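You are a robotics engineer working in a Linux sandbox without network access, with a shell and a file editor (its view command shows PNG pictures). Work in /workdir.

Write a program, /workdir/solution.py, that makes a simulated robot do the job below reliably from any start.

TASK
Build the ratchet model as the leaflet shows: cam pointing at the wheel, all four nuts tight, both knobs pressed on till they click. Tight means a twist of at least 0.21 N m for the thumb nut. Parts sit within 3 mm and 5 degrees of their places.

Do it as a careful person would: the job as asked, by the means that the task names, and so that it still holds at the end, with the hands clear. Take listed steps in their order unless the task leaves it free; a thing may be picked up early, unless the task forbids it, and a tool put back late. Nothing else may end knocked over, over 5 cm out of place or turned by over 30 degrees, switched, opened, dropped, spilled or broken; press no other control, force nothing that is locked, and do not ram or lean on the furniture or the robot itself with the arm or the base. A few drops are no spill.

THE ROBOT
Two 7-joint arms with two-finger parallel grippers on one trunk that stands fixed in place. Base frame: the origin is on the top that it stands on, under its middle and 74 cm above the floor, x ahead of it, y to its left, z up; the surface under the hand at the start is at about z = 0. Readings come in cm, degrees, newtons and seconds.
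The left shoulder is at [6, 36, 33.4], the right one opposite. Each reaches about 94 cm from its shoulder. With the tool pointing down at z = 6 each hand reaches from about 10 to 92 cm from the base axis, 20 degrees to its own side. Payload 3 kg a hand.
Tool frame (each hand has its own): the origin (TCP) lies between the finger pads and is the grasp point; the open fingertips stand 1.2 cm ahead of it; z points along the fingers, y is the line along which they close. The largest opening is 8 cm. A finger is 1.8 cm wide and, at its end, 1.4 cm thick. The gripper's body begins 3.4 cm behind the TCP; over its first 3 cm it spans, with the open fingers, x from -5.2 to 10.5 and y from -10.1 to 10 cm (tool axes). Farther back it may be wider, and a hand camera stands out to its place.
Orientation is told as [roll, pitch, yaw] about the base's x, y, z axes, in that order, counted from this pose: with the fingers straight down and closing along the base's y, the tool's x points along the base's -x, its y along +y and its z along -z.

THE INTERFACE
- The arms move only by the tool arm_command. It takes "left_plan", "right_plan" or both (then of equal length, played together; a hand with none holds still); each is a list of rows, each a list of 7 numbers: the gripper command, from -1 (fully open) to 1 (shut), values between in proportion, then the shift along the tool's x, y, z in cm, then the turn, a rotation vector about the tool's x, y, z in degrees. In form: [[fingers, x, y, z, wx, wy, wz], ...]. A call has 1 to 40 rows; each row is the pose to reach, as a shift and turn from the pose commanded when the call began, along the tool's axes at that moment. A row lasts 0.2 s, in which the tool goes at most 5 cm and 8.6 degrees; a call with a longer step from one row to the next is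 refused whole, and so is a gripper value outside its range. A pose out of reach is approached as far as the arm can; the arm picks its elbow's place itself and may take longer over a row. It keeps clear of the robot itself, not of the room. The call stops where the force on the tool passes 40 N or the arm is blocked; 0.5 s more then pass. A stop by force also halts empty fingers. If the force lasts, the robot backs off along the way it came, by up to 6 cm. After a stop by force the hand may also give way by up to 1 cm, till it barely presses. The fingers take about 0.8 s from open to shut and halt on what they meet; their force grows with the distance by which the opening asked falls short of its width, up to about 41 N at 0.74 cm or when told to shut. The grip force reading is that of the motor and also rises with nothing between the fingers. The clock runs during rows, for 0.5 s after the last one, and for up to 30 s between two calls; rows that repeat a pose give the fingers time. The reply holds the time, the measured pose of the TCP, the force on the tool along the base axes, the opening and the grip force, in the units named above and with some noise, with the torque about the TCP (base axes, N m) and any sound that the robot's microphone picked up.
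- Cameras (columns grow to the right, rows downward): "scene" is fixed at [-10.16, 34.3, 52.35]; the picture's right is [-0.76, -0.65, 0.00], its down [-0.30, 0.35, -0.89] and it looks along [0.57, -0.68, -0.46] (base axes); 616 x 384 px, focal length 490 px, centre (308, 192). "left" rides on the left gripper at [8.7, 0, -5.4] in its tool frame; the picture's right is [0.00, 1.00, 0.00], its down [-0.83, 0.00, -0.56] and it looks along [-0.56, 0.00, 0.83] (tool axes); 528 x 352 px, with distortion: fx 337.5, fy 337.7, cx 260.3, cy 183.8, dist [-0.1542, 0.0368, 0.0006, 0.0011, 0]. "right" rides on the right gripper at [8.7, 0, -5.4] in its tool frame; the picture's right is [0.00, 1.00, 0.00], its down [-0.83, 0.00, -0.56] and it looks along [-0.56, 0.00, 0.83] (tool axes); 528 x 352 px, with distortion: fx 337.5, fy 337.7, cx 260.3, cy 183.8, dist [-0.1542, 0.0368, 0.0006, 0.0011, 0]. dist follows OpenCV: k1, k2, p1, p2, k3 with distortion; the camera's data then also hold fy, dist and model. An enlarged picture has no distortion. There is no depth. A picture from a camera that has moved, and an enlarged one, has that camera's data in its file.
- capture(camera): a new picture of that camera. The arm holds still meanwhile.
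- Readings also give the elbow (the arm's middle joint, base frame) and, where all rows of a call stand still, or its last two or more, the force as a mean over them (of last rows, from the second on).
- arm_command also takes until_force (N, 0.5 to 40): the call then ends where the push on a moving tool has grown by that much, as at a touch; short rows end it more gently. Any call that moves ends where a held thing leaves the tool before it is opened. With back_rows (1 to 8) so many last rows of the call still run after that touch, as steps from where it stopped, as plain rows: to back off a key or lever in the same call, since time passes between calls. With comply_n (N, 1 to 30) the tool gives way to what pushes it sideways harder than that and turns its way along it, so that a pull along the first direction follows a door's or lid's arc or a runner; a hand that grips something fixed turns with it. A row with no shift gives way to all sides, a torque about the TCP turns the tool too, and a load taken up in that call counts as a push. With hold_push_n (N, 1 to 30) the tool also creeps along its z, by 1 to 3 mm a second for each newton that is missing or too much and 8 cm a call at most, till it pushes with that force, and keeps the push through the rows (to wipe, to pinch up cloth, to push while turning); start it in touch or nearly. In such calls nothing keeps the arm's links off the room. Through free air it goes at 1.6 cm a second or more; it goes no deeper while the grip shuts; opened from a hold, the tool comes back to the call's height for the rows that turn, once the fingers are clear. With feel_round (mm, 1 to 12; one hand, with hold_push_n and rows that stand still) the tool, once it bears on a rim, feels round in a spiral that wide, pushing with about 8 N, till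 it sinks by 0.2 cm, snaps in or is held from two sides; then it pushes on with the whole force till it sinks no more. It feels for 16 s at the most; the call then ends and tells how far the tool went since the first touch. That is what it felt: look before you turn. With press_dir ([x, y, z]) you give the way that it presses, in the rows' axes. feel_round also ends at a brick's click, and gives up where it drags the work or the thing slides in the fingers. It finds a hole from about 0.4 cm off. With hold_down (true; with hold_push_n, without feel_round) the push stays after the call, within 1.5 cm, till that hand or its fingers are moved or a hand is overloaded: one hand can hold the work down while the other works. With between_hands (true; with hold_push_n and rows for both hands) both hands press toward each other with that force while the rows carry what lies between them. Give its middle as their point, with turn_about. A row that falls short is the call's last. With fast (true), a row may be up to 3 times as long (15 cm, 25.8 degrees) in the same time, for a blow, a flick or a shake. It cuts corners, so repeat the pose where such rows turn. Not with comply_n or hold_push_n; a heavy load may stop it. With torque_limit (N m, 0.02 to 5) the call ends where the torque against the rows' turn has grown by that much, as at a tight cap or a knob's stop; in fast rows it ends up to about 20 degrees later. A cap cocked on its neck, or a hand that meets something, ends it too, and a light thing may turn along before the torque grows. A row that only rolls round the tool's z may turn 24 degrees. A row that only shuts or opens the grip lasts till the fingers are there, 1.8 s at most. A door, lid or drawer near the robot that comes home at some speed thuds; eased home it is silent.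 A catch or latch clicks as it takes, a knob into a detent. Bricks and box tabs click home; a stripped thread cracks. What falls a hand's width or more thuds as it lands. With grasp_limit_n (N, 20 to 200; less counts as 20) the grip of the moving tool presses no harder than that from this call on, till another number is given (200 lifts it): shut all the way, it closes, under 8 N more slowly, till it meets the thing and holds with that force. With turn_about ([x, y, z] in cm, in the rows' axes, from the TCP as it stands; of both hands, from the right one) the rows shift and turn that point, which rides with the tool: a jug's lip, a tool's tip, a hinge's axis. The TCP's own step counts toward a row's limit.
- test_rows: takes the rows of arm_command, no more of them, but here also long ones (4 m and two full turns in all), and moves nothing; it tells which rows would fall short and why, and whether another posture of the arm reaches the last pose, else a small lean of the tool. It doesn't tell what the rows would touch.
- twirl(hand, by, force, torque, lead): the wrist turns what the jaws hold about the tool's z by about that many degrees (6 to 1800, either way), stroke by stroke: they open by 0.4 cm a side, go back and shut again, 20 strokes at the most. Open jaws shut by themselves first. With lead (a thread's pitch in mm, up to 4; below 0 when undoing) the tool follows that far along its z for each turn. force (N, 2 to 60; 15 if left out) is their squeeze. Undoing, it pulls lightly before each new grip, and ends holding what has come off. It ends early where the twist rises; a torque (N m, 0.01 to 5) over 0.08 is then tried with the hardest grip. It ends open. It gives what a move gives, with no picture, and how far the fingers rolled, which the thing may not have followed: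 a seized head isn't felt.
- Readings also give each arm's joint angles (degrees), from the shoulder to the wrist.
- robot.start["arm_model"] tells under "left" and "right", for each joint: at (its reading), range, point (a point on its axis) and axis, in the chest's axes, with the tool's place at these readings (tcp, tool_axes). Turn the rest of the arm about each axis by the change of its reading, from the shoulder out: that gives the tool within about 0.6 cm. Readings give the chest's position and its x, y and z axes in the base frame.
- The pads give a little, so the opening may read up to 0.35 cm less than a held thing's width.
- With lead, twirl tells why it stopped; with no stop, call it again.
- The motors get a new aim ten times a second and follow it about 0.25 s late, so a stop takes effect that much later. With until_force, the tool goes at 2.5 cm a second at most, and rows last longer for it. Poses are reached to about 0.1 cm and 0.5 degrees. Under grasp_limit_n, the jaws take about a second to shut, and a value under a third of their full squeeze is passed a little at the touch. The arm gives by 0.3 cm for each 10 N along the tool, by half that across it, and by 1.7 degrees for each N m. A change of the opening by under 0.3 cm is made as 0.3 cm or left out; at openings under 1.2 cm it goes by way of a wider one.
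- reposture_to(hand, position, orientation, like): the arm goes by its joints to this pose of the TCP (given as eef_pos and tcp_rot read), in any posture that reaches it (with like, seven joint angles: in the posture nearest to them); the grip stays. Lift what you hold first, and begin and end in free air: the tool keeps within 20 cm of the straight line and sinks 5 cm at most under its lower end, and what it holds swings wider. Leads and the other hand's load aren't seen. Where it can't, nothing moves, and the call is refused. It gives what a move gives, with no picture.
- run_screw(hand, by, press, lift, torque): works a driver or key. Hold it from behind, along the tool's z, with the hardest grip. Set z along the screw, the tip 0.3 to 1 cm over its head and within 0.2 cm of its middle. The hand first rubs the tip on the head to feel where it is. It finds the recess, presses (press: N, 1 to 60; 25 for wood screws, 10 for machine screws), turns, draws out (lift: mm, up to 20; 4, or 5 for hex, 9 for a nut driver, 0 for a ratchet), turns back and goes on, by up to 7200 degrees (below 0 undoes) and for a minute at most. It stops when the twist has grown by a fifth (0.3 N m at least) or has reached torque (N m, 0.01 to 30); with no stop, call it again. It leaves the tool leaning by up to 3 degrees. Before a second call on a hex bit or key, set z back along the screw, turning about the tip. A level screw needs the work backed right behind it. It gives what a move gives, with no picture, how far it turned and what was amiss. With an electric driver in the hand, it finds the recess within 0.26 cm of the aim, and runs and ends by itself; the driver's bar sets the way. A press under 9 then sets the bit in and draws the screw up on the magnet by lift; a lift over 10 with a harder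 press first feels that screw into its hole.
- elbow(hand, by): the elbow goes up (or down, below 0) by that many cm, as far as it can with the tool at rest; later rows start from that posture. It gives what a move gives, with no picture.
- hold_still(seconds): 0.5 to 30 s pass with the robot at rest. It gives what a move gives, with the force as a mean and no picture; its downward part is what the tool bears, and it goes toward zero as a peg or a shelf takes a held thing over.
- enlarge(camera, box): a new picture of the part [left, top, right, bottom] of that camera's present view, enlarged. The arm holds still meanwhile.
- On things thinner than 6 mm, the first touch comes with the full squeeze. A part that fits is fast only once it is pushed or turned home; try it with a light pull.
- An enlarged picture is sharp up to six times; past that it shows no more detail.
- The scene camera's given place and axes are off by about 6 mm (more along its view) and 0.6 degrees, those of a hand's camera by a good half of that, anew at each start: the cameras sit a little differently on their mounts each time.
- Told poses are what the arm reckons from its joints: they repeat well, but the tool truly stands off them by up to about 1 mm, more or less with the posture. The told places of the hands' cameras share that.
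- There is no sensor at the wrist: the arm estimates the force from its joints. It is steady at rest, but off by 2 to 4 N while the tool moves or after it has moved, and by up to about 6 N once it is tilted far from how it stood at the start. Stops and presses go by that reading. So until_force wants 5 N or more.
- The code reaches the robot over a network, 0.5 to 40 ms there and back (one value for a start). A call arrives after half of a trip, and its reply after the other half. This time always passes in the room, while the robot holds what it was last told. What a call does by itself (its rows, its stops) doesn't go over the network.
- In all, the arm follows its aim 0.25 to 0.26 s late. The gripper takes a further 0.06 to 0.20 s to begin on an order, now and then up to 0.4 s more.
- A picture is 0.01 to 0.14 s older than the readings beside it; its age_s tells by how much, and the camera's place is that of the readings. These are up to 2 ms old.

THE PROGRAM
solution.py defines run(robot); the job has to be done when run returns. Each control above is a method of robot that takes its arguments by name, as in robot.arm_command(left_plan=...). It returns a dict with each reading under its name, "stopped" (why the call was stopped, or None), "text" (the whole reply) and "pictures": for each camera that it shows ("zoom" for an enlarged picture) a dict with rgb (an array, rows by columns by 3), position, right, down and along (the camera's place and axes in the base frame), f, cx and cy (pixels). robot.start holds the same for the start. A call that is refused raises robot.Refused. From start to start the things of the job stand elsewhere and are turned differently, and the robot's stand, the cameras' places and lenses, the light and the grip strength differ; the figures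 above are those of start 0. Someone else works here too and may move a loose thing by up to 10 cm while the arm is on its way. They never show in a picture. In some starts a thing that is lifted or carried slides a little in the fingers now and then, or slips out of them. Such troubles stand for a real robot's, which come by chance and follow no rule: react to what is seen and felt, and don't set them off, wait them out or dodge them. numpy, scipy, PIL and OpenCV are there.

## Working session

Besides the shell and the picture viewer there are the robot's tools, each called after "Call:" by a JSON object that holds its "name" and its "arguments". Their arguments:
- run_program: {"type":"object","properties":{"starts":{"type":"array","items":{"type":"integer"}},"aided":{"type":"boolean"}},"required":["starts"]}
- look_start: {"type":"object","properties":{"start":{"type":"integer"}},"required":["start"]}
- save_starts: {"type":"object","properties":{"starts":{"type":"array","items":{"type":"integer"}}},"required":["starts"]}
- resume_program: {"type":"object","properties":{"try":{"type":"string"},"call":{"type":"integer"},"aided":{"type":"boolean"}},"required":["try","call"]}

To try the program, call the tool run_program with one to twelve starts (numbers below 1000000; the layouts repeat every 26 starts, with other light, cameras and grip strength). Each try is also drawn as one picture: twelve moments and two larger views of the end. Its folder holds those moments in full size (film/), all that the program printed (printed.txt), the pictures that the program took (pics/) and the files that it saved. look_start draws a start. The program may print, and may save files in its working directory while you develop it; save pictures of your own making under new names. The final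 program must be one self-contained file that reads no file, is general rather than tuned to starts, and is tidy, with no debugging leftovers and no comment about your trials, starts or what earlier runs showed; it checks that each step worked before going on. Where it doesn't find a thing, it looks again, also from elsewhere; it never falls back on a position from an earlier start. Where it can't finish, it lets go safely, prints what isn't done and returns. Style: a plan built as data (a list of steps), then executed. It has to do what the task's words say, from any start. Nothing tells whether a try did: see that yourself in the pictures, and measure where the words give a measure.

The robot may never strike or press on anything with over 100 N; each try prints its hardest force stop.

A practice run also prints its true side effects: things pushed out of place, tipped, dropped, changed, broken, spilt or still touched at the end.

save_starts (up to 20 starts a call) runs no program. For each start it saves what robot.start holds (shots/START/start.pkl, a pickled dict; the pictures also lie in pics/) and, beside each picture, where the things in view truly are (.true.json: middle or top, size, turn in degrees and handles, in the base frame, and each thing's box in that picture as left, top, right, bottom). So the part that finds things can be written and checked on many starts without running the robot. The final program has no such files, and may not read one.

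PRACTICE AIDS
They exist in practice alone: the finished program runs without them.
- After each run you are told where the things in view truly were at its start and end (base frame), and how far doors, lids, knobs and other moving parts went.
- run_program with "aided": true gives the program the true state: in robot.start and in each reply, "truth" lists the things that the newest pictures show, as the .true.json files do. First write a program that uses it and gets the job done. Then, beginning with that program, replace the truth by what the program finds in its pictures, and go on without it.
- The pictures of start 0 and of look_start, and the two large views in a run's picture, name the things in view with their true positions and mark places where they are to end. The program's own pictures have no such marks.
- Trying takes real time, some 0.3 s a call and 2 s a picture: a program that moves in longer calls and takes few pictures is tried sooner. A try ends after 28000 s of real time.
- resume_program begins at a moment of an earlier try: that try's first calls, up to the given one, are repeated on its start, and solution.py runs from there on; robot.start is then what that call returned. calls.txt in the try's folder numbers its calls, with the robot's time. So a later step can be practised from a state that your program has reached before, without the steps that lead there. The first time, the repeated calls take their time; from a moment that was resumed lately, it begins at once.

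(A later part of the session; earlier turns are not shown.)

```bash
cd /workdir && cat src/6_fitting.py src/7_scene.py
```

```text
# ---------------------------------------------------------------- measuring a part by its edges

ON_TABLE = (1.0, 1.0, 0.03, 0, 0, 10)    # how far a pose may be off: shifts, then turns


def edge_points(kind, eye):
    """Points on a part's edges as seen from a place, all in its own frame: points, directions, shades."""
    rows = []
    for prism in (prism for prism in kind.prisms if prism.drawn):
        middle = prism.outline.mean(0)
        if prism.radius:
            angles = np.linspace(0, 2 * np.pi, int(16 + 28 * prism.radius), endpoint=False)
            spokes = np.c_[np.cos(angles), np.sin(angles)]
            rim = np.c_[middle + prism.radius * spokes, -spokes[:, 1], spokes[:, 0]]
            towards = eye[:2] - middle
            half = np.arccos(min(prism.radius / length(towards), 1))
            sides = np.arctan2(towards[1], towards[0]) + np.array([half, -half])
            uprights = middle + prism.radius * np.c_[np.cos(sides), np.sin(sides)]
        else:
            uprights = prism.outline
            rim = np.array([(*(a + share * (b - a)), *((b - a) / length(b - a)))
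                            for a, b in zip(prism.outline, np.roll(prism.outline, -1, axis=0))
                            for share in np.linspace(0, 1, min(int(length(b - a) / 0.15) + 3, 70))[1:-1]])
        flat = prism.low == prism.high
        rows += [(x, y, prism.low, dx, dy, 0, *prism.shade, 0.15 if flat else 0.01) for x, y, dx, dy in rim]
        rows += [(x - dy * prism.chamfer, y + dx * prism.chamfer, prism.high, dx, dy, 0, 0, 0, 0, 0.01 if prism.chamfer else -0.01)
                 for x, y, dx, dy in rim if not flat]
        rows += [(x, y, z, 0, 0, 1, 0, 0, 0, 0) for z in np.arange(prism.low + 0.2, prism.high - 0.1, 0.15) for x, y in uprights]
    rows = np.array(rows)
    shown = ~hidden(rows[:, :3] + rows[:, 9:] * (0, 0, 1), eye, kind.prisms, -0.04)
    return rows[shown, :3], rows[shown, 3:6], rows[shown, 6:9]


def hidden(points, eye, prisms, margin):
    """Which points cannot be seen from a place because of the prisms, grown by a margin."""
    result, rays = np.zeros(len(points), bool), eye - points
    for prism in (prism for prism in prisms if prism.high > prism.low and not prism.clear):
        normals, limits = prism.faces
        limits = limits + np.r_[np.full(len(limits) - 2, margin), max(margin, 0), 0]
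        speeds = rays @ normals.T + 1e-12
        crossings = (limits - points @ normals.T) / speeds
        result |= np.where(speeds < 0, crossings, 0).max(1).clip(0) < np.where(speeds > 0, crossings, 1).min(1).clip(None, 1)
    return result


@dataclass
class Edges:
    """Edges found in one view near those of the drawing."""
    view: View
    points: np.ndarray
    pixels: np.ndarray
    normals: np.ndarray
    scales: np.ndarray     # cm per pixel
    strong: np.ndarray
    share: float           # of the drawing's edges that the view can show
    votes: np.ndarray      # for an edge at each half pixel across the drawing's

    def misses(self, frame, camera_frame=None):
        offsets = self.view.project(carry(frame, self.points), camera_frame) - self.pixels
        return (offsets * self.normals).sum(1) * self.scales


def find_edges(view, kind, frame, others, reach):
    eye = view.frame[:3, 3]
    points, directions, shades = edge_points(kind, carry(inverse(frame), eye))
    places = carry(frame, points)
    pixels = view.project(places)
    in_tool = carry(inverse(view.tool), np.vstack([places, eye]))
    shown = view.holds(pixels, 4) & ~hidden(in_tool[:-1], in_tool[-1], hand_prisms(view.opening)[:6], 0.1)
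    for other in others:
        if length(other.frame[:2, 3] - frame[:2, 3]) < 20:
            back = inverse(other.frame)
            shown &= ~hidden(carry(back, places + (0, 0, 0.2)), carry(back, eye), other.kind.prisms, 0.15)
    along = view.project(carry(frame, points + 0.01 * directions)) - pixels
    scales = length(places - eye) / view.focal
    shown &= length(along) * scales > 0.002
    points, pixels, along, scales, shades = (rows[shown] for rows in (points, pixels, along, scales, shades))
    along = along / length(along)[:, None]
    normals = np.c_[along[:, 1], -along[:, 0]]    # they point into a figure that is seen from above
    width = max(reach / scales.mean(), 3) if len(points) else 3
    steps = np.arange(-width - 1.5, width + 1.6, 0.5)
    samples = (pixels[:, None, None] + steps[:, None, None] * normals[:, None, None]
               + np.linspace(-3, 3, 4)[:, None] * along[:, None, None])
    profiles = np.stack([ndimage.map_coordinates(view.smooth[..., k], [samples[..., 1], samples[..., 0]], order=1,
                                                 mode="nearest").mean(-1) for k in range(3)], -1)
    slopes = profiles[:, 6:] - profiles[:, :-6]
    strength = np.where(shades.any(1)[:, None], (slopes * shades[:, None]).sum(-1), length(slopes))
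    strength = strength / (profiles.mean((1, 2))[:, None] + 20)
    steps, rows = steps[3:-3], np.arange(len(points))
    peaks = (strength[:, 1:-1] >= strength[:, :-2]) & (strength[:, 1:-1] > strength[:, 2:])
    best = (peaks * np.sqrt(strength[:, 1:-1].clip(0)) * np.exp(-(steps[1:-1] / width) ** 2)).argmax(1) + 1
    before, top, after = (strength[rows, best + k] for k in (-1, 0, 1))
    offsets = steps[best] + (0.25 * (before - after) / np.minimum(before - 2 * top + after, -1e-9)).clip(-0.5, 0.5)
    votes = ndimage.grey_dilation(peaks * np.sqrt(strength[:, 1:-1].clip(0.03, 0.25) - 0.03), size=(1, 5))
    return Edges(view, points, pixels + offsets[:, None] * normals, normals, scales,
                 peaks[rows, best - 1] & (top > 0.06), shown.mean(), ndimage.gaussian_filter1d(votes, 2, mode="constant"))


def best_shift(kind, frame, views, others, reach):
    """The pose, shifted and turned on its level within a reach, at which most of a part's edges are met."""
    along = np.linspace(-reach, reach, 25)
    turns = np.degrees(along[::2] / kind.reach) if kind.closing else [0]
    trials = np.array([(x, y, 0, 0, 0, yaw) for x in along for y in along for yaw in turns])
    scores = -1e-3 * length(trials)
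    for edges in (find_edges(view, kind, frame, others, 1.5 * reach) for view in views):
        rates = np.array([edges.misses(nudged(frame, 0.01 * unit)) - edges.misses(frame) for unit in np.eye(6)])
        count = edges.votes.shape[1]
        index = np.rint(count / 2 - 0.5 + 200 * trials @ rates / edges.scales).astype(int).clip(0, count - 1)
        scores += edges.votes[np.arange(len(edges.points)), index].sum(1)
    return nudged(frame, trials[scores.argmax()])


def nudged(frame, change):
    """A pose shifted along the base's axes and turned about its own origin."""
    return pose(frame[:3, 3]) @ screw(change) @ pose(axes=frame[:3, :3])


@dataclass
class Match:
    kind: Kind
    frame: np.ndarray
    support: float    # the share of the visible edges that were found where the drawing has them
    shown: float
    score: float = 0.0


def refine(kind, frame, views, others=(), slack=ON_TABLE, reaches=(0.4, 0.2, 0.1), mount_slack=np.zeros(6)):
    """Fit a part's pose, and if wanted the camera's mounting, to the edges in some views."""
    camera, slack = views[0].camera, np.r_[slack, mount_slack]
    free, first_mount, state = np.flatnonzero(slack), camera.mount.copy(), np.zeros(12)

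    def placed(values):
        return nudged(frame, values[:6])

    def misses(values):
        lens = LENS @ screw(first_mount + values[6:])
        return np.concatenate([edges.misses(placed(values), edges.view.tool @ lens) for edges in found])

    for reach in reaches:
        found = [find_edges(view, kind, placed(state), others, reach) for view in views]
        strong, scales = (np.concatenate([getattr(edges, name) for edges in found]) for name in ("strong", "scales"))
        if strong.sum() < 12:
            return Match(kind, frame, 0.0, 0.0)
        noise = np.hypot(0.015, 0.5 * scales)
        for softness in (reach, reach / 2, reach / 4, reach / 4):
            errors = misses(state)
            jacobian = np.stack([misses(state + 1e-3 * np.eye(12)[k]) - errors for k in free], 1) / 1e-3
            weights = strong / (1 + (errors / np.hypot(softness, noise)) ** 2) ** 2 / noise ** 2
            weights = weights * min(1, 60 * len(views) / strong.sum())
            normal = jacobian.T @ (jacobian * weights[:, None]) + np.diag(slack[free] ** -2.0)
            state[free] -= np.linalg.solve(normal, jacobian.T @ (weights * errors) + state[free] / slack[free] ** 2)
        camera.mount = first_mount + state[6:]
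    support = (strong & (np.abs(misses(state)) < np.hypot(0.05, 1.2 * scales))).mean()
    return Match(kind, placed(state), support, max(edges.share for edges in found))


def locate(kind, frame, views, others=(), reach=0.6, slack=ON_TABLE):
    """Measure a part that lies within a reach of where it is thought to be."""
    return refine(kind, best_shift(kind, frame, views, others, reach), views, others, slack, (0.15, 0.1))


# ---------------------------------------------------------------- finding a part by its colour and outline

def sketch(kind, yaw, slant, cell, half):
    """How a part shows in the evidence at its level, seen along a slant (cm aside per cm of height)."""
    image = np.zeros((2 * half + 1,) * 2, np.float32)
    side, top, hole = {"steel": (0, 1, -0.7), "black": (1, 0.6, 1)}.get(kind.colour, (1, 1, 0))

    def pixels(points):
        points = carry(upright(0, 0, 0, yaw), points)
        return ((points[:, :2] - (points[:, 2:] - kind.level) * slant) / cell + half)[:, ::-1]
    for prism in kind.prisms:
        if prism.own or (prism.drawn and prism.high > prism.low):
            fill(image, pixels(prism.corners()), side * prism.own)
            fill(image, pixels(prism.corners([prism.high])), top * prism.own)
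        elif prism.shade == DARKER:
            fill(image, pixels(prism.corners()), hole)
    return cv2.GaussianBlur(image, (0, 0), 0.8)


def likely_places(kind, views, centre, radius, close=True):
    """Poses near a point at which the views look like the part, best first, each with its likeness."""
    cell = (0.08 if close else 0.2) * (2.5 if kind is BASE else 1)
    eye = views[0].frame[:3, 3]
    slant = (eye[:2] - centre[:2]) / (eye[2] - kind.level) * close
    half = int((kind.reach + 0.6 + 1.2 * length(slant) + (kind is BASE)) / cell)
    steps = int(radius / cell)
    points = grid(centre[:2] - (half + steps) * cell, cell, (2 * (half + steps) + 1,) * 2, kind.level)
    evidence, seen = flatten(views, lambda view: view.evidence(kind.colour), points)
    if not seen.any():
        return []
    evidence = np.float32(np.where(seen, evidence, np.median(evidence[seen])))
    evidence += 0.04 * np.float32(np.indices(seen.shape).sum(0) % 2)
    yaws = range(0, 180 if kind.sign or kind is COVER else 360, 6 if close or kind is BASE else 20) if kind.closing else [0]
    sketches = [sketch(kind, yaw, slant, cell, half) for yaw in yaws]
    scores = np.array([cv2.matchTemplate(evidence, image, cv2.TM_CCOEFF_NORMED) for image in sketches])
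    best, places = scores.max(0) * seen[half:-half, half:-half], []
    for i, j in np.argwhere((best == ndimage.maximum_filter(best, int(2.5 / cell))) & (best > 0.45)):
        which = scores[:, i, j].argmax()
        contrast = best[i, j] * evidence[i:i + 2 * half + 1, j:j + 2 * half + 1].std() / sketches[which].std()
        if contrast > (0.08 if kind.colour == "steel" else 0.4):
            places.append((best[i, j], upright(*points[i + half, j + half, :2], 0, yaws[which])))
    return sorted(places, key=lambda place: -place[0])


def sign_strength(kind, frame, views):
    if not kind.sign:
        return 0.0
    colour, points = kind.sign
    values, seen = flatten(views, lambda view: view.evidence(colour), carry(frame, points)[None])
    return (values * seen).mean()


def recognise(kind, views, centre, radius, others):
    """The best match for this kind among what the views show near a point, or None."""
    matches = []
    for likeness, frame in likely_places(kind, views, centre, radius)[:2]:
        for half_turn in (0, 180) if kind.sign or kind is COVER else (0,):
            match = refine(kind, frame @ upright(0, 0, 0, half_turn), views, others, reaches=(0.6, 0.3, 0.15, 0.1))
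            match.score = match.support + likeness + 2 * sign_strength(kind, match.frame, views)
            matches.append(match)
    return max(matches, key=lambda match: match.score, default=None)


# ---------------------------------------------------------------- the survey of the table

MAP = grid(CORNER, CELL, CELLS, 0)
WORK_WIDTH = 90.0    # the stretch of table, from the side wall on, that is searched


def table_masks(views):
    """From one place: where bare table shows on the map, where something warmer does, and what shows at all."""
    tones, seen = flatten(views, lambda view: view.tones, MAP)
    tones = cv2.GaussianBlur(np.float32(tones), (0, 0), 1.3)
    warm, green = np.moveaxis(tones[..., 1:] - views[0].camera.tint, -1, 0)
    even = np.hypot(*np.gradient(tones[..., 0])) < 0.035
    plain = np.uint8(seen & even & (warm > -0.08) & (warm < 0.05) & (np.abs(green) < 0.045))
    labels, count = ndimage.label(cv2.morphologyEx(plain, cv2.MORPH_OPEN, np.ones((4, 4))))
    large = np.flatnonzero(np.bincount(labels.ravel())[1:] * CELL ** 2 > 80) + 1
    return np.isin(labels, large), seen & (warm > 0.1), seen


def bulky(mask):
    """The parts of a mask that are wider than any loose part."""
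    return grown(1 - grown(np.uint8(~mask), 6), 6)


def side_wall(bare, warm):
    """The straight line at which the table gives way to the wall on the robot's right."""
    along, best = np.arange(0, 70, 1.0), (0, None)
    for yaw in np.arange(-8, 8.1, 0.5):
        normal, run = turn("z", yaw)[:2, 1], turn("z", yaw)[:2, 0]
        offsets = np.arange(-96, -44, CELL)
        line = offsets[:, None, None] * normal + along[:, None] * run

        def band(mask, distances):
            return np.mean([at_cells(mask, line + distance * normal) for distance in distances], 0)
        scores = (band(bare, (1.5, 2.5, 3.5)) * band(warm, (-0.25, -1, -3)) * (1 - band(warm, (0.25, 0.75)))).sum(1)
        best = max(best, (scores.max(), (normal, offsets[scores.argmax()] + 0.3)), key=lambda pair: pair[0])
    return best[1] if best[0] > 12 else None


class Scene:
    """What is known about the table, and the looking that keeps it up to date."""

    def __init__(self, room):
        self.room, self.stations, self.sightings = room, [], []

    def things(self, kind):
        return [thing for thing in self.room.things if thing.kind is kind]

    def others(self, thing):
        return [other for other in self.room.things if other is not thing]

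    def look_from(self, camera, eye, target):
        camera.aim(eye, target)
        views = camera.quarters()
        if camera.tint is None:
            tones, seen = flatten(views, lambda view: view.tones, grid((14, -46), 0.5, (70, 90), 0))
            colours = tones[seen][:, 1:]
            camera.tint = np.median(colours, 0)
            for reach in (0.1, 0.05, 0.03):
                camera.tint = np.median(colours[length(colours - camera.tint) < reach], 0)
        self.stations.append(views)
        return views

    def chart(self):
        """Draw the walls and the fixed things into the room from all survey pictures."""
        bare, warm, seen = (np.any(masks, 0) for masks in zip(*map(table_masks, self.stations)))
        wall = side_wall(bare, warm & ~bare)
        if wall is None:
            return False
        normal, offset = wall
        ahead = np.array([normal[1], -normal[0]])
        beside, before = MAP[..., :2] @ normal - offset, MAP[..., :2] @ ahead
        depth = max(np.percentile(before[bare & (beside > 1) & (beside < 20)], 99.5), 68)
        self.room.walls = [wall, (-ahead, -depth)]
        free = bare | self.footprints() | (beside < 4) | (before > depth + 1) | (before < 14)
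        free |= ~seen & (before < 40) & (beside < 70)
        cores = bulky(~free) | np.any([bulky(seen & ~bare & ~self.footprints() & (beside > 4))
                                       for bare, _, seen in map(table_masks, self.stations)], 0)
        fixed = grown(1 - grown(np.uint8(free), 1.5), 1.5) & grown(cores, 3)
        fixed = np.maximum.accumulate(fixed, axis=0)    # what lies behind a fixed thing may be overhung by it
        inside = ndimage.distance_transform_edt(fixed) * CELL
        self.room.fixtures = np.float32(np.where(fixed, np.minimum(3 + 5 * inside, TALLEST), 0))
        return True

    def footprints(self):
        mask = np.zeros(CELLS, np.uint8)
        for thing in self.room.things:
            for prism in thing.kind.prisms:
                mask |= outline_mask(thing, prism)[0]
        return grown(mask, 1.5) > 0

    def explained(self, view, point, without=None):
        """Whether a point lies, in a view, on a thing that is already known."""
        pixel, margin = view.project(point), 0.5 * view.focal / length(point - view.frame[:3, 3])
        return any(cv2.pointPolygonTest(cv2.convexHull(np.float32(view.project(carry(thing.frame, prism.corners())))),
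                                        tuple(map(float, pixel)), True) > -margin
                   for thing in self.others(without) for prism in thing.kind.prisms)

    def identify(self, camera, views, kind, frame, without=None):
        """Enlarge a likely place and tell which part of that colour stands there."""
        middle = carry(frame, kind.middle)
        views = [camera.close(middle, 7 if kind in (BASE, COVER) else kind.reach + 2.5)] + views * (kind in (BASE, COVER))
        matches = [recognise(rival, views, middle, 2 + length(rival.middle[:2]), self.others(without))
                   for rival in KINDS if rival.colour == kind.colour]
        best = max(filter(None, matches), key=lambda match: match.score, default=None)
        if DEBUG: DEBUG('identify', views, kind, frame, matches)
        return best if best and best.support > 0.55 and best.shown > 0.55 else None

    def candidates(self, views, blocked, kind, without=None):
        fixed = 1 - grown(1 - bulky(blocked & ~self.footprints()), 1.5)
        normal, offset = self.room.walls[0]
        for _, frame in likely_places(kind, views, views[0].aimed_at(), views[0].frame[2, 3], close=False):
            middle = carry(frame, kind.middle)
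            in_area = 0 < middle[0] < 72 and 0 < middle[:2] @ normal - offset < WORK_WIDTH
            if in_area and (kind is BASE or not at_cells(fixed, middle)) and not self.explained(views[0], middle, without):
                yield frame

    def scan(self, camera, views):
        """Add the parts that the views show and that are not known yet."""
        bare, _, seen = table_masks(views)
        for kind in (kind for kind in KINDS if not self.sure_of(kind)):
            for frame in itertools.islice(self.candidates(views, seen & ~bare, kind), kind.count + 2):
                if self.sure_of(kind):
                    break
                match = self.identify(camera, views, kind, frame)
                if match and not self.explained(views[0], carry(match.frame, match.kind.middle)):
                    thing = Thing(match.kind, match.frame, match.support)
                    self.sightings.append((thing, views[0], views[0].project(carry(thing.frame, thing.kind.middle))))
                    self.room.things.append(thing)
                    for doubtful in sorted(self.things(match.kind), key=lambda thing: -thing.support)[match.kind.count:]:
                        self.room.things.remove(doubtful)

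    def sure_of(self, kind):
        return sum(thing.support > 0.7 for thing in self.things(kind)) >= kind.count

    def calibrate(self, camera):
        """Measure how the camera sits on its hand, from pictures of the base taken while only the wrist turns."""
        arm, base, views = camera.arm, self.things(BASE)[0], []
        sweep = np.linspace(-145, 145, 6)
        for lean, height in itertools.product((0, 15, 30, 45), (17, 21)):
            tools = [upright(*base.frame[:2, 3], 0, yaw) @ pose(axes=turn("y", lean)) @ pose((0, 0, height), FINGERS_DOWN)
                     for yaw in range(0, 360, 30)]
            joints = np.vstack([arm.chain.postures(tool) for tool in tools])[::5, None].repeat(len(sweep), 1)
            joints[..., 6] = sweep
            gaps = arm.gap(joints).min(1) if len(joints) else np.zeros(0)
            if (gaps > 2).any():
                break
        else:
            raise Trouble("no room to look at the base")
        for posture in joints[np.argmin(arm.awkwardness(joints[:, 0], gaps) + 1000 * (gaps <= 2))]:
            if views:
                arm.spin(posture[6] - arm.joints[6])
            else:
                arm.travel(posture)
            arm.settle()
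            views.append(camera.wide())
        match = refine(BASE, base.frame, views, self.others(base), (1, 1, 0.03, 0.15, 0.15, 5),
                       (1.2, 0.7, 0.4, 0.2, 0.1), mount_slack=np.full(6, 0.4))
        if DEBUG: DEBUG('calibrate', views, BASE, base.frame, [match])
        if match.support < 0.7:
            camera.mount = np.zeros(6)
            raise Trouble("the base is not where it was")
        for thing, view, pixel in self.sightings:
            shift = view.on_level(pixel, thing.kind.level) - carry(thing.frame, thing.kind.middle)
            thing.frame = pose(shift) @ thing.frame
        base.frame, camera.calibrated, self.sightings = levelled(match.frame), True, []

    def missing(self):
        return [kind.name for kind in KINDS if len(self.things(kind)) < kind.count]
```

```bash
cd /workdir && cat src/8_job.py
```

```text
# ---------------------------------------------------------------- taking and placing

CARRY_HEIGHT = 10.5    # of a part's underside above its place: clear of the studs and shafts
LEANS = (0, 12, -12, 24, 36, 48)
IN_HAND = (0.15, 0.15, 0.05, 0, 0, 2)


class Missing(Trouble):
    """A thing is not where it was thought to be."""

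    def __init__(self, thing):
        super().__init__(f"the {thing.kind.name} is not where it was")
        self.thing = thing


@dataclass
class Approach:
    """A pose at which the hand works, and the posture above it from which the arm goes straight down."""
    tool: np.ndarray
    hover: np.ndarray
    opening: float
    cost: float


def grip_for(kind, yaw, lean):
    """The tool's pose in a part's frame: leaning about the closing line, with the fingertips at their height."""
    depth = FINGERTIP * np.cos(np.radians(lean)) + 0.9 * abs(np.sin(np.radians(lean)))
    return upright(0, 0, kind.tips + depth, yaw) @ pose(axes=turn("y", lean) @ FINGERS_DOWN)


def turned_round(kind, frame):
    """The poses that are as good as this one for a part of this kind."""
    return [frame] if kind.closing else [frame @ upright(0, 0, 0, yaw) for yaw in range(0, 360, 15)]


class Planner:
    """Finds ways for a hand to come down on a pose."""

    def __init__(self, room, without):
        self.room, self.things = room, [thing for thing in room.things if thing not in without]
        self.near, self.wide = grown(room.fixtures, 0.25), grown(room.fixtures, 1)

    def hand_cost(self, tool, opening):
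        """0 where the hand has room, more where it is cramped, None where it does not fit."""
        points = carry(tool, hand_points(opening))
        wall = self.room.to_walls(points).min()
        if wall < 0.7 or (points[:, 2] - at_cells(self.near, points)).min() < 0.15:
            return None
        gap = min([1] + [thing.clearance(points) for thing in self.things if apart(thing.frame, tool) < thing.kind.extent + 14])
        if gap < 0.15:
            return None
        return 10.0 * (wall < 2) + 10.0 * ((points[:, 2] - at_cells(self.wide, points)).min() < 0.15) + 20 * (1 - gap)

    def approaches(self, arm, tools, openings, lift):
        """Ways to reach any of some (tool pose, cost) pairs, cheapest first."""
        options = []
        for tool, cost in tools:
            fits = [(extra + 4 * rank, opening) for rank, opening in enumerate(openings)
                    if (extra := self.hand_cost(tool, opening)) is not None]
            joints = arm.chain.postures(tool) if fits else []
            if len(joints):
                gaps = arm.gap(joints, working=True, other=arm.other.rest)
                costs = np.where(gaps > 0.8, arm.awkwardness(joints, gaps), np.inf)
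                options += [(cost + min(fits)[0] + costs[k], tool, joints[k], min(fits)[1])
                            for k in np.argsort(costs)[:12:4] if costs[k] < np.inf]
        for cost, tool, joints, opening in sorted(options, key=lambda option: option[0]):
            path = arm.chain.follow(joints, raised(tool, lift))
            if (path is not None and arm.gap(path, working=True, other=arm.other.rest).min() > 0.6
                    and arm.gap(path[-1], other=arm.other.rest) > 0.6):
                yield Approach(tool, path[-1], opening, cost)


def pick_openings(kind):
    return [min(kind.width + spare, OPEN) for spare in (1.6, 0.8)]


def place_openings(kind):
    return [kind.width + 0.45]


class Builder:
    """Carries out the steps of the plan."""

    def __init__(self, robot):
        self.room = Room()
        self.scene = Scene(self.room)
        self.arms = [Arm(robot, side, self.room) for side in ("right", "left")]
        self.arms[0].other, self.arms[1].other = self.arms[::-1]
        for arm in self.arms:
            arm.camera = Camera(arm)
        self.working = self.arms[0]

    @property
    def base(self):
        return self.scene.things(BASE)[0]

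    def clear_up(self):
        """Take both hands from wherever they start to their resting places, high over the table."""
        balls = np.vstack([arm.chain.balls(arm.joints) for arm in self.arms])
        radii = np.tile(BALLS[:, 3], 2) + WALL_TRIM + 1
        near_walls = [(np.array([0.0, 1.0]), -52.0), (np.array([-1.0, 0.0]), -72.0)]
        self.room.walls = [(normal, min(offset, (balls[:, :2] @ normal - radii).min())) for normal, offset in near_walls]
        for arm in self.arms[::-1]:
            if arm.tool[2, 3] < TALLEST + 6:
                arm.move(raised(arm.tool, TALLEST + 6 - arm.tool[2, 3]), until_force=15)
            arm.travel(arm.rest)
        self.room.walls = near_walls

    def survey(self):
        self.clear_up()
        scene, camera = self.scene, self.arms[0].camera
        views = scene.look_from(camera, (34, -36, 52), (36, -46, 0))
        self.room.walls[0] = side_wall(*table_masks(views)[:2])
        scene.scan(camera, views)
        wall = self.room.walls[0][1]
        for x, y, target_x, target_y in ((32, 42, 34, 40), (34, 70, 36, 70), (22, 55, 14, 55), (26, 18, 18, 14),
                                         (52, 15, 56, 11)):
            try:
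                scene.scan(camera, scene.look_from(camera, (x, wall + y, 48), (target_x, wall + target_y, 0)))
            except Trouble:
                continue
        scene.chart()
        self.room.update()
        scene.calibrate(camera)
        scene.chart()
        self.room.update()
        print("missing", scene.missing(), camera.mount.round(2))

    def use(self, arm):
        """Make an arm the working one."""
        arm.other.travel(arm.other.rest)
        self.working = arm
        if not arm.camera.calibrated:
            self.scene.look_from(arm.camera, (34, -8, 50), (34, -12, 0))
            self.scene.calibrate(arm.camera)

    def choose_grasp(self, thing, goal):
        """Ways to take a thing such that the same hold can put it at a goal, best first."""
        kind = thing.kind
        self.room.update([thing])
        planner = Planner(self.room, [thing])
        for arm, lean in sorted(itertools.product(self.arms, LEANS), key=lambda pair: abs(pair[1]) + 6 * (pair[0].side == "left")):
            found = []
            for yaw in kind.closing or (0,):
                grip = grip_for(kind, yaw, lean)
                takes = list(itertools.islice(planner.approaches(
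                    arm, [(frame @ grip, 0) for frame in turned_round(kind, thing.frame)], pick_openings(kind), CARRY_HEIGHT), 4))
                put = next(planner.approaches(arm, [(frame @ grip, 0) for frame in turned_round(kind, goal)],
                                              place_openings(kind), CARRY_HEIGHT - goal[2, 3]), None) if takes else None
                found += [(take.cost + put.cost + 40 * (yaw == 180 and len(kind.closing) == 2), take) for take in takes if put]
            for _, take in sorted(found, key=lambda pair: pair[0]):
                yield arm, take

    def measure(self, arm, thing):
        """Look closely at a loose thing from above and note where it is."""
        kind, middle = thing.kind, carry(thing.frame, thing.kind.middle)
        views = [arm.camera.close(middle, min(kind.reach + 1.2, 6))] + [arm.camera.wide() for _ in range(kind is COVER)]
        match = locate(kind, thing.frame, views, self.scene.others(thing))
        if DEBUG: DEBUG('hover', views, kind, thing.frame, [match])
        if match.support < 0.55:
            raise Missing(thing)
        thing.frame = match.frame
        return views

    def take(self, arm, thing, approach):
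        kind, grip = thing.kind, inverse(thing.frame) @ approach.tool
        self.use(arm)
        self.room.update()
        arm.travel(approach.hover)
        arm.set_fingers(approach.opening)
        views = self.measure(arm, thing)
        if not kind.closing:
            thing.frame = pose(thing.frame[:3, 3], (approach.tool @ inverse(grip))[:3, :3])
        arm.move(raised(thing.frame @ grip, CARRY_HEIGHT - 3))
        if arm.move(thing.frame @ grip, until_force=8)["stopped"]:
            raise Missing(thing)
        views.append(arm.camera.close(carry(thing.frame, kind.middle), min(kind.reach + 0.6, 6)))
        near = locate(kind, thing.frame, views[-1:], self.scene.others(thing), 0.3)
        match = refine(kind, near.frame, views, self.scene.others(thing), (0.2, 0.2, 0.1, 0, 0, 2), (0.2, 0.1))
        if DEBUG: DEBUG('grasp', views, kind, thing.frame, [match])
        if near.support < 0.45:
            raise Missing(thing)
        thing.frame = match.frame
        arm.move(thing.frame @ grip)
        arm.set_fingers(0)
        print(" ", arm.side, "width", arm.width, "cost %.0f" % approach.cost, "support %.2f %.2f" % (near.support, match.support), "z %.2f" % match.frame[2, 3])
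        if abs(arm.width - kind.width + 0.1) > 0.35:
            raise Missing(thing)
        arm.load, arm.grip = thing, inverse(arm.tool) @ thing.frame
        arm.move(raised(arm.tool, CARRY_HEIGHT))
        self.room.update([thing])
        self.check_hold(arm)

    def look_for(self, thing):
        """Forget where a loose thing was and find it anew, first near that place."""
        arm, (x, y) = self.working, thing.frame[:2, 3]
        self.room.things.remove(thing)
        self.room.update()
        for eye in ((x, y, 36), (x + 8, y + 8, 44), (34, -20, 50)):
            try:
                self.scene.scan(arm.camera, self.scene.look_from(arm.camera, eye, (x, y, 0)))
            except Trouble:
                continue
            if not self.scene.missing():
                break
        self.room.update()

    def check_hold(self, arm):
        """See how the thing sits in the fingers."""
        thing = arm.load
        views = [arm.camera.close(carry(thing.frame, thing.kind.middle), thing.kind.reach + 0.6)]
        match = locate(thing.kind, thing.frame, views, reach=0.3, slack=IN_HAND)
        if DEBUG: DEBUG('hold', views, thing.kind, thing.frame, [match])
        print("   hold", unscrew(inverse(thing.frame) @ match.frame)[[0, 1, 2, 5]].round(2), "%.2f" % match.support)
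        arm.grip, thing.frame = inverse(arm.tool) @ match.frame, match.frame

    def measure_base(self, arm, views):
        base = self.base
        match = refine(BASE, base.frame, views, self.scene.others(base), (0.5, 0.5, 0.08, 0.1, 0.1, 2))
        if DEBUG: DEBUG('base', views, BASE, base.frame, [match])
        print("   base", unscrew(inverse(base.frame) @ match.frame).round(2), "%.2f %.2f" % (match.support, match.shown))
        if match.support < 0.6:
            raise Trouble("the base is not where it was")
        base.frame = upright(*match.frame[:3, 3], yaw_of(match.frame))
        for thing in self.room.things:
            if thing.seat is not None:
                thing.frame = base.frame @ thing.seat

    def bring(self, arm, step):
        """Carry the held thing to just above what it goes onto; returns its pose on the base when home."""
        thing = arm.load
        seats = turned_round(thing.kind, step.seat)
        planner = Planner(self.room, [thing])
        tools = [(self.base.frame @ seat @ inverse(arm.grip), 0) for seat in seats]
        tools = [(tool, 3 * (tool[:2, 0] @ (self.base.frame[:2, 3] - tool[:2, 3]))) for tool, _ in tools]
        approach = next(planner.approaches(arm, tools, place_openings(thing.kind), CARRY_HEIGHT - step.seat[2, 3]), None)
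        seat = inverse(self.base.frame) @ approach.tool @ arm.grip
        arm.travel(approach.hover)
        arm.settle()
        self.check_hold(arm)
        views = [arm.camera.wide()]
        self.measure_base(arm, views)
        arm.move(raised(self.base.frame @ seat, CARRY_HEIGHT - 1.5 - seat[2, 3]) @ inverse(arm.grip))
        arm.move(raised(self.base.frame @ seat, step.entry + 0.7 - seat[2, 3]) @ inverse(arm.grip), until_force=10)
        self.check_hold(arm)
        views.append(arm.camera.wide())
        self.measure_base(arm, views)
        arm.move(raised(self.base.frame @ seat, step.entry + 0.3 - seat[2, 3]) @ inverse(arm.grip), step=0.3)
        return seat

    def let_go(self, arm, seat):
        thing = arm.load
        arm.load, thing.seat, thing.frame = None, seat, self.base.frame @ seat
        arm.set_fingers(place_openings(thing.kind)[0])
        arm.move(raised(arm.tool, CARRY_HEIGHT + 1 - seat[2, 3]))
        arm.set_fingers(OPEN)
        views = [arm.camera.close(carry(thing.frame, thing.kind.middle), min(thing.kind.reach + 1, 6))]
        self.measure_base(arm, [arm.camera.wide()])
        match = refine(thing.kind, thing.frame, views, self.scene.others(thing), (0.05, 0.05, 0.5, 0, 0, 10))
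        if DEBUG: DEBUG('placed', views, thing.kind, thing.frame, [match])
        print("   placed", unscrew(inverse(thing.frame) @ match.frame)[[0, 1, 2, 5]].round(2), "%.2f" % match.support)

    def slide_on(self, arm, step):
        seat = self.bring(arm, step)
        reply = arm.move(raised(self.base.frame @ seat, -0.3) @ inverse(arm.grip), step=0.3, until_force=7)
        print("   down", unscrew(inverse(self.base.frame @ seat) @ arm.load.frame)[:3].round(2), arm.force, bool(reply["stopped"]))
        self.let_go(arm, seat)

    def screw_on(self, arm, step):
        raise Trouble("not yet")

    def press_on(self, arm, step):
        raise Trouble("not yet")

    def build_in(self, step):
        for _ in range(3):
            try:
                thing = next(thing for thing in self.scene.things(step.kind) if thing.seat is None)
                arm, approach = next(self.choose_grasp(thing, self.base.frame @ step.seat))
                self.take(arm, thing, approach)
                return step.method(self, arm, step)
            except Missing as missing:
                print("  missing", missing.thing.kind.name)
                arm.load = None
                arm.set_fingers(approach.opening)
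                arm.move(pose((*arm.tool[:2, 3], 13), arm.tool[:3, :3]))
                self.look_for(missing.thing)
        raise Trouble("gave up")


# ---------------------------------------------------------------- the plan

@dataclass
class Step:
    kind: Kind
    seat: np.ndarray    # the part's pose on the base when it is home
    entry: float        # height of the top of what it goes onto
    method: object


STUD_TOP, COVER_TOP = FACE + 5.7, FACE + 4.1
PLAN = [
    Step(BUSH, upright(*MAIN_POST, FACE), FACE + 2.8, Builder.slide_on),
    Step(WHEEL, upright(*MAIN_POST, FACE + 1.0), FACE + 2.8, Builder.slide_on),
    Step(GREEN_PAWL, upright(*PAWL_PINS[0], FACE), FACE + 2.2, Builder.slide_on),
    Step(RED_PAWL, upright(*PAWL_PINS[1], FACE), FACE + 2.2, Builder.slide_on),
    Step(CAM, upright(*CAM_PIN, FACE), FACE + 2.2, Builder.slide_on),
    Step(BLOCK, upright(1.8, 5.2, FACE), FACE + 1.6, Builder.slide_on),
    Step(BLOCK, upright(1.8, -5.2, FACE, 180), FACE + 1.6, Builder.slide_on),
    *(Step(SPACER, upright(*stud, FACE), STUD_TOP, Builder.slide_on) for stud in STUDS),
    Step(COVER, upright(0, 0, FACE + 3.8), FACE + 6.0, Builder.slide_on),
    *(Step(NUT, upright(*stud, COVER_TOP), STUD_TOP, Builder.screw_on) for stud in STUDS),
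    Step(YELLOW_KNOB, upright(*CAM_PIN, COVER_TOP + 0.2), FACE + 5.8, Builder.press_on),
    Step(PURPLE_KNOB, upright(*MAIN_POST, COVER_TOP + 0.2), FACE + 6.0, Builder.press_on),
]
```

Call:
{"name": "resume_program", "arguments": {"try": "032_start7", "call": 523}}

```text
start 7: the program ran to its end; ended at 851 s after 75 calls; force stops 5, the hardest at 45 N; side effects: none; picture: runs/033_start7/film.png
truly, at the start (base frame, cm): ratchet model base middle [30.5, -10.0, 3.7], turned -91.0 degrees; wide bronze bush middle [20.0, -26.0, 0.5], turned 1.0 degrees; toothed ratchet wheel middle [18.9, 9.6, 2.5], turned -116.0 degrees; green model pawl middle [32.1, -34.5, 1.1], turned -17.0 degrees; red model pawl middle [49.4, -37.2, 1.1], turned -95.0 degrees; yellow selector cam middle [27.6, 26.4, 2.9], turned -44.0 degrees; black spring block middle [17.6, -3.6, 1.1], turned -136.0 degrees; black spring block middle [11.6, -15.3, 1.1], turned 71.0 degrees; cover spacer middle [39.8, -40.1, 1.9], turned -46.0 degrees; cover spacer middle [42.2, -20.1, 1.9], turned -131.0 degrees; cover spacer middle [43.3, -9.1, 1.9], turned -157.0 degrees; cover spacer middle [26.8, -25.6, 1.9], turned -16.0 degrees; clear model cover middle [43.0, 14.5, 1.2], turned -94.0 degrees; thumb nut middle [43.9, -30.0, 0.8], turned -27.0 degrees; thumb nut middle [24.8, -34.6, 0.8], turned -146.0 degrees; thumb nut middle [36.3, -27.6, 0.8], turned 66.0 degrees
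truly, at the end (base frame, cm): ratchet model base middle [30.5, -10.1, 3.7], turned -92.0 degrees; toothed ratchet wheel middle [30.5, -6.3, 5.1], turned 129.0 degrees; green model pawl middle [33.4, -12.8, 2.7], turned -93.0 degrees; red model pawl middle [27.4, -12.6, 2.7], turned -91.0 degrees; black spring block middle [17.6, -3.6, 1.1], turned -136.0 degrees; black spring block middle [11.6, -15.3, 1.1], turned 71.0 degrees; cover spacer middle [24.2, -18.9, 3.5], turned 174.0 degrees; cover spacer middle [24.7, -0.9, 3.5], turned 50.0 degrees; cover spacer middle [36.2, -19.2, 3.5], turned -54.0 degrees; cover spacer middle [36.7, -1.3, 3.5], turned -17.0 degrees; clear model cover middle [30.4, -10.1, 6.6], turned -92.0 degrees; thumb nut middle [36.2, -19.2, 6.6], turned -148.0 degrees; thumb nut middle [24.8, -34.6, 0.8], turned -146.0 degrees; thumb nut middle [36.3, -27.6, 0.8], turned 66.0 degrees; big purple knob middle [30.5, -6.3, 7.7], turned 175.0 degrees; small yellow knob middle [30.4, -13.1, 7.2], turned 22.0 degrees
ard: snap
push [ 0.03 -0.05 -0.29  0.42] F [-3.3  0.8 24.5] 
push [ 0.05 -0.03 -0.65  0.57] F [ 0.2 -2.   7. ] stops so far: 1, the hardest at 45 N | stopped in row 9 (right hand): the force on the tool passed its limit at 45 N (the readings are from after the stop); the commanded pose is now the measured one
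push [ 0.02 -0.03 -0.64  0.5 ] F [ 1.5 -0.1  3.9] stops so far: 2, the hardest at 45 N | stopped in row 8 (right hand): the force on the tool passed its limit at 40 N (the readings are from after the stop); the commanded pose is now the measured one
push [ 0.01 -0.02 -0.64  0.54] F [1.4 1.  0.2] stops so far: 3, the hardest at 45 N | stopped in row 7 (right hand): the force on the tool passed its limit at 40 N (the readings are from after the stop); the commanded pose is now the measured one
   hold [ 0.1  -0.08  0.01  0.09] 0.67
   base [ 0.   -0.01 -0.02 -0.   -0.01  0.02] 1.00 0.62
   placed [ 0.03 -0.    0.23 -3.41] 0.87
== step 17 purple knob clock 805.3
  right width 3.61 cost 10 support 0.72 0.78 z -0.05
   hold [ 0.16  0.04 -0.06 -0.  ] 0.44
   hold [-0.04 -0.23  0.02 -0.01] 0.61
   base [-0.06  0.08  0.02 -0.    0.01  0.12] 1.00 0.64
   hold [ 0.03  0.16 -0.04 -0.03] 0.62
   base [-0.   -0.01 -0.   -0.01 -0.   -0.05] 1.00 0.65
down [-0.04  0.01  1.45  0.35] F [-1.4  1.7  0.8] stops so far: 3, the hardest at 45 N | stopped in row 5 (right hand): the force on the tool changed by as much as was asked; the commanded pose now lies on the row's line, as far along as the tool got
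push [-0.    0.03  1.37  0.45] F [-1.3  0.4  3.7] stops so far: 3, the hardest at 45 N
push [0.02 0.05 1.26 0.45] F [-3.6 -1.6 12.7] stops so far: 3, the hardest at 45 N
push [0.03 0.   0.26 0.35] F [-1.3  0.7  1.6] stops so far: 3, the hardest at 45 N
push [0.04 0.01 0.06 0.45] F [-7.4 -3.7 22.9] heard: snap | stops so far: 3, the hardest at 45 N
push [-0.06 -0.04 -0.14  0.55] F [-0.9  2.7 -0.2] stops so far: 4, the hardest at 45 N | stopped in row 12 (right hand): the force on the tool passed its limit at 44 N (the readings are from after the stop); the commanded pose is now the measured one
push [-0.07 -0.04 -0.14  0.55] F [-0.4  1.5  0.1] stops so far: 5, the hardest at 45 N | stopped in row 13 (right hand): the force on the tool passed its limit at 42 N (the readings are from after the stop); the commanded pose is now the measured one
   hold [ 0.24  0.1   0.04 -0.03] 0.66
   base [ 0.01  0.05 -0.    0.02 -0.01 -0.03] 0.99 0.82
   placed [ 0.06 -0.07  0.09 -3.39] 0.74
```

```bash
cd /workdir && head -30 runs/033_start7/printed.txt | cut -c1-420
```

```text
restored 032 596.9 607.7 297.6
twirl 37s dz -0.34 F [-0.5  0.5  0.4] T 0.13 w 4.24 q7 150 657.8 fingers rolled: 720.0 | strokes: 5
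twirl 46s dz -0.74 F [-0.4  1.2  1.6] T -0.07 w 4.24 q7 142 719.4 fingers rolled: 890.0 | strokes: 6
twirl 28s dz -0.85 F [-0.1  0.8  0.5] T -0.07 w 4.33 q7 113 755.7 fingers rolled: 320.0 | strokes: 4 | stopped: the twist at the wrist rose to the torque asked for
== step 16 yellow knob clock 758.1
  right width 2.52 cost 54 support 0.88 0.89 z 0.05
   hold [ 0.    0.17 -0.02  0.06] 0.80
   hold [ 0.    0.   -0.   -0.03] 0.74
   base [ 0.09 -0.02  0.03  0.01 -0.02 -0.19] 1.00 0.56
   hold [-0.  0. -0. -0.] 0.83
   base [-0.01 -0.01  0.02 -0.01 -0.    0.07] 1.00 0.57
down [ 0.02 -0.    0.34  0.4 ] F [1.3 0.8 2.1] stopped in row 10 (right hand): the force on the tool changed by as much as was asked; the commanded pose now lies on the row's line, as far along as the tool got
push [ 0.03 -0.02  0.33  0.32] F [0.3 1.4 8.5] 
push [ 0.06 -0.06  0.21  0.4 ] F [-3.2  1.  21.1] heard: snap
push [ 0.03 -0.05 -0.29  0.42] F [-3.3  0.8 24.5] 
push [ 0.05 -0.03 -0.65  0.57] F [ 0.2 -2.   7. ] stops so far: 1, the hardest at 45 N | stopped in row 9 (right hand): the force on the tool passed its limit at 45 N (the readings are from after the stop); the commanded pose is now the measured one
push [ 0.02 -0.03 -0.64  0.5 ] F [ 1.5 -0.1  3.9] stops so far: 2, the hardest at 45 N | stopped in row 8 (right hand): the force on the tool passed its limit at 40 N (the readings are from after the stop); the commanded pose is now the measured one
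push [ 0.01 -0.02 -0.64  0.54] F [1.4 1.  0.2] stops so far: 3, the hardest at 45 N | stopped in row 7 (right hand): the force on the tool passed its limit at 40 N (the readings are from after the stop); the commanded pose is now the measured one
   hold [ 0.1  -0.08  0.01  0.09] 0.67
   base [ 0.   -0.01 -0.02 -0.   -0.01  0.02] 1.00 0.62
   placed [ 0.03 -0.    0.23 -3.41] 0.87
== step 17 purple knob clock 805.3
  right width 3.61 cost 10 support 0.72 0.78 z -0.05
   hold [ 0.16  0.04 -0.06 -0.  ] 0.44
   hold [-0.04 -0.23  0.02 -0.01] 0.61
   base [-0.06  0.08  0.02 -0.    0.01  0.12] 1.00 0.64
   hold [ 0.03  0.16 -0.04 -0.03] 0.62
   base [-0.   -0.01 -0.   -0.01 -0.   -0.05] 1.00 0.65
down [-0.04  0.01  1.45  0.35] F [-1.4  1.7  0.8] stops so far: 3, the hardest at 45 N | stopped in row 5 (right hand): the force on the tool changed by as much as was asked; the commanded pose now lies on the row's line, as far along as the tool got
push [-0.    0.03  1.37  0.45] F [-1.3  0.4  3.7] stops so far: 3, the hardest at 45 N
```

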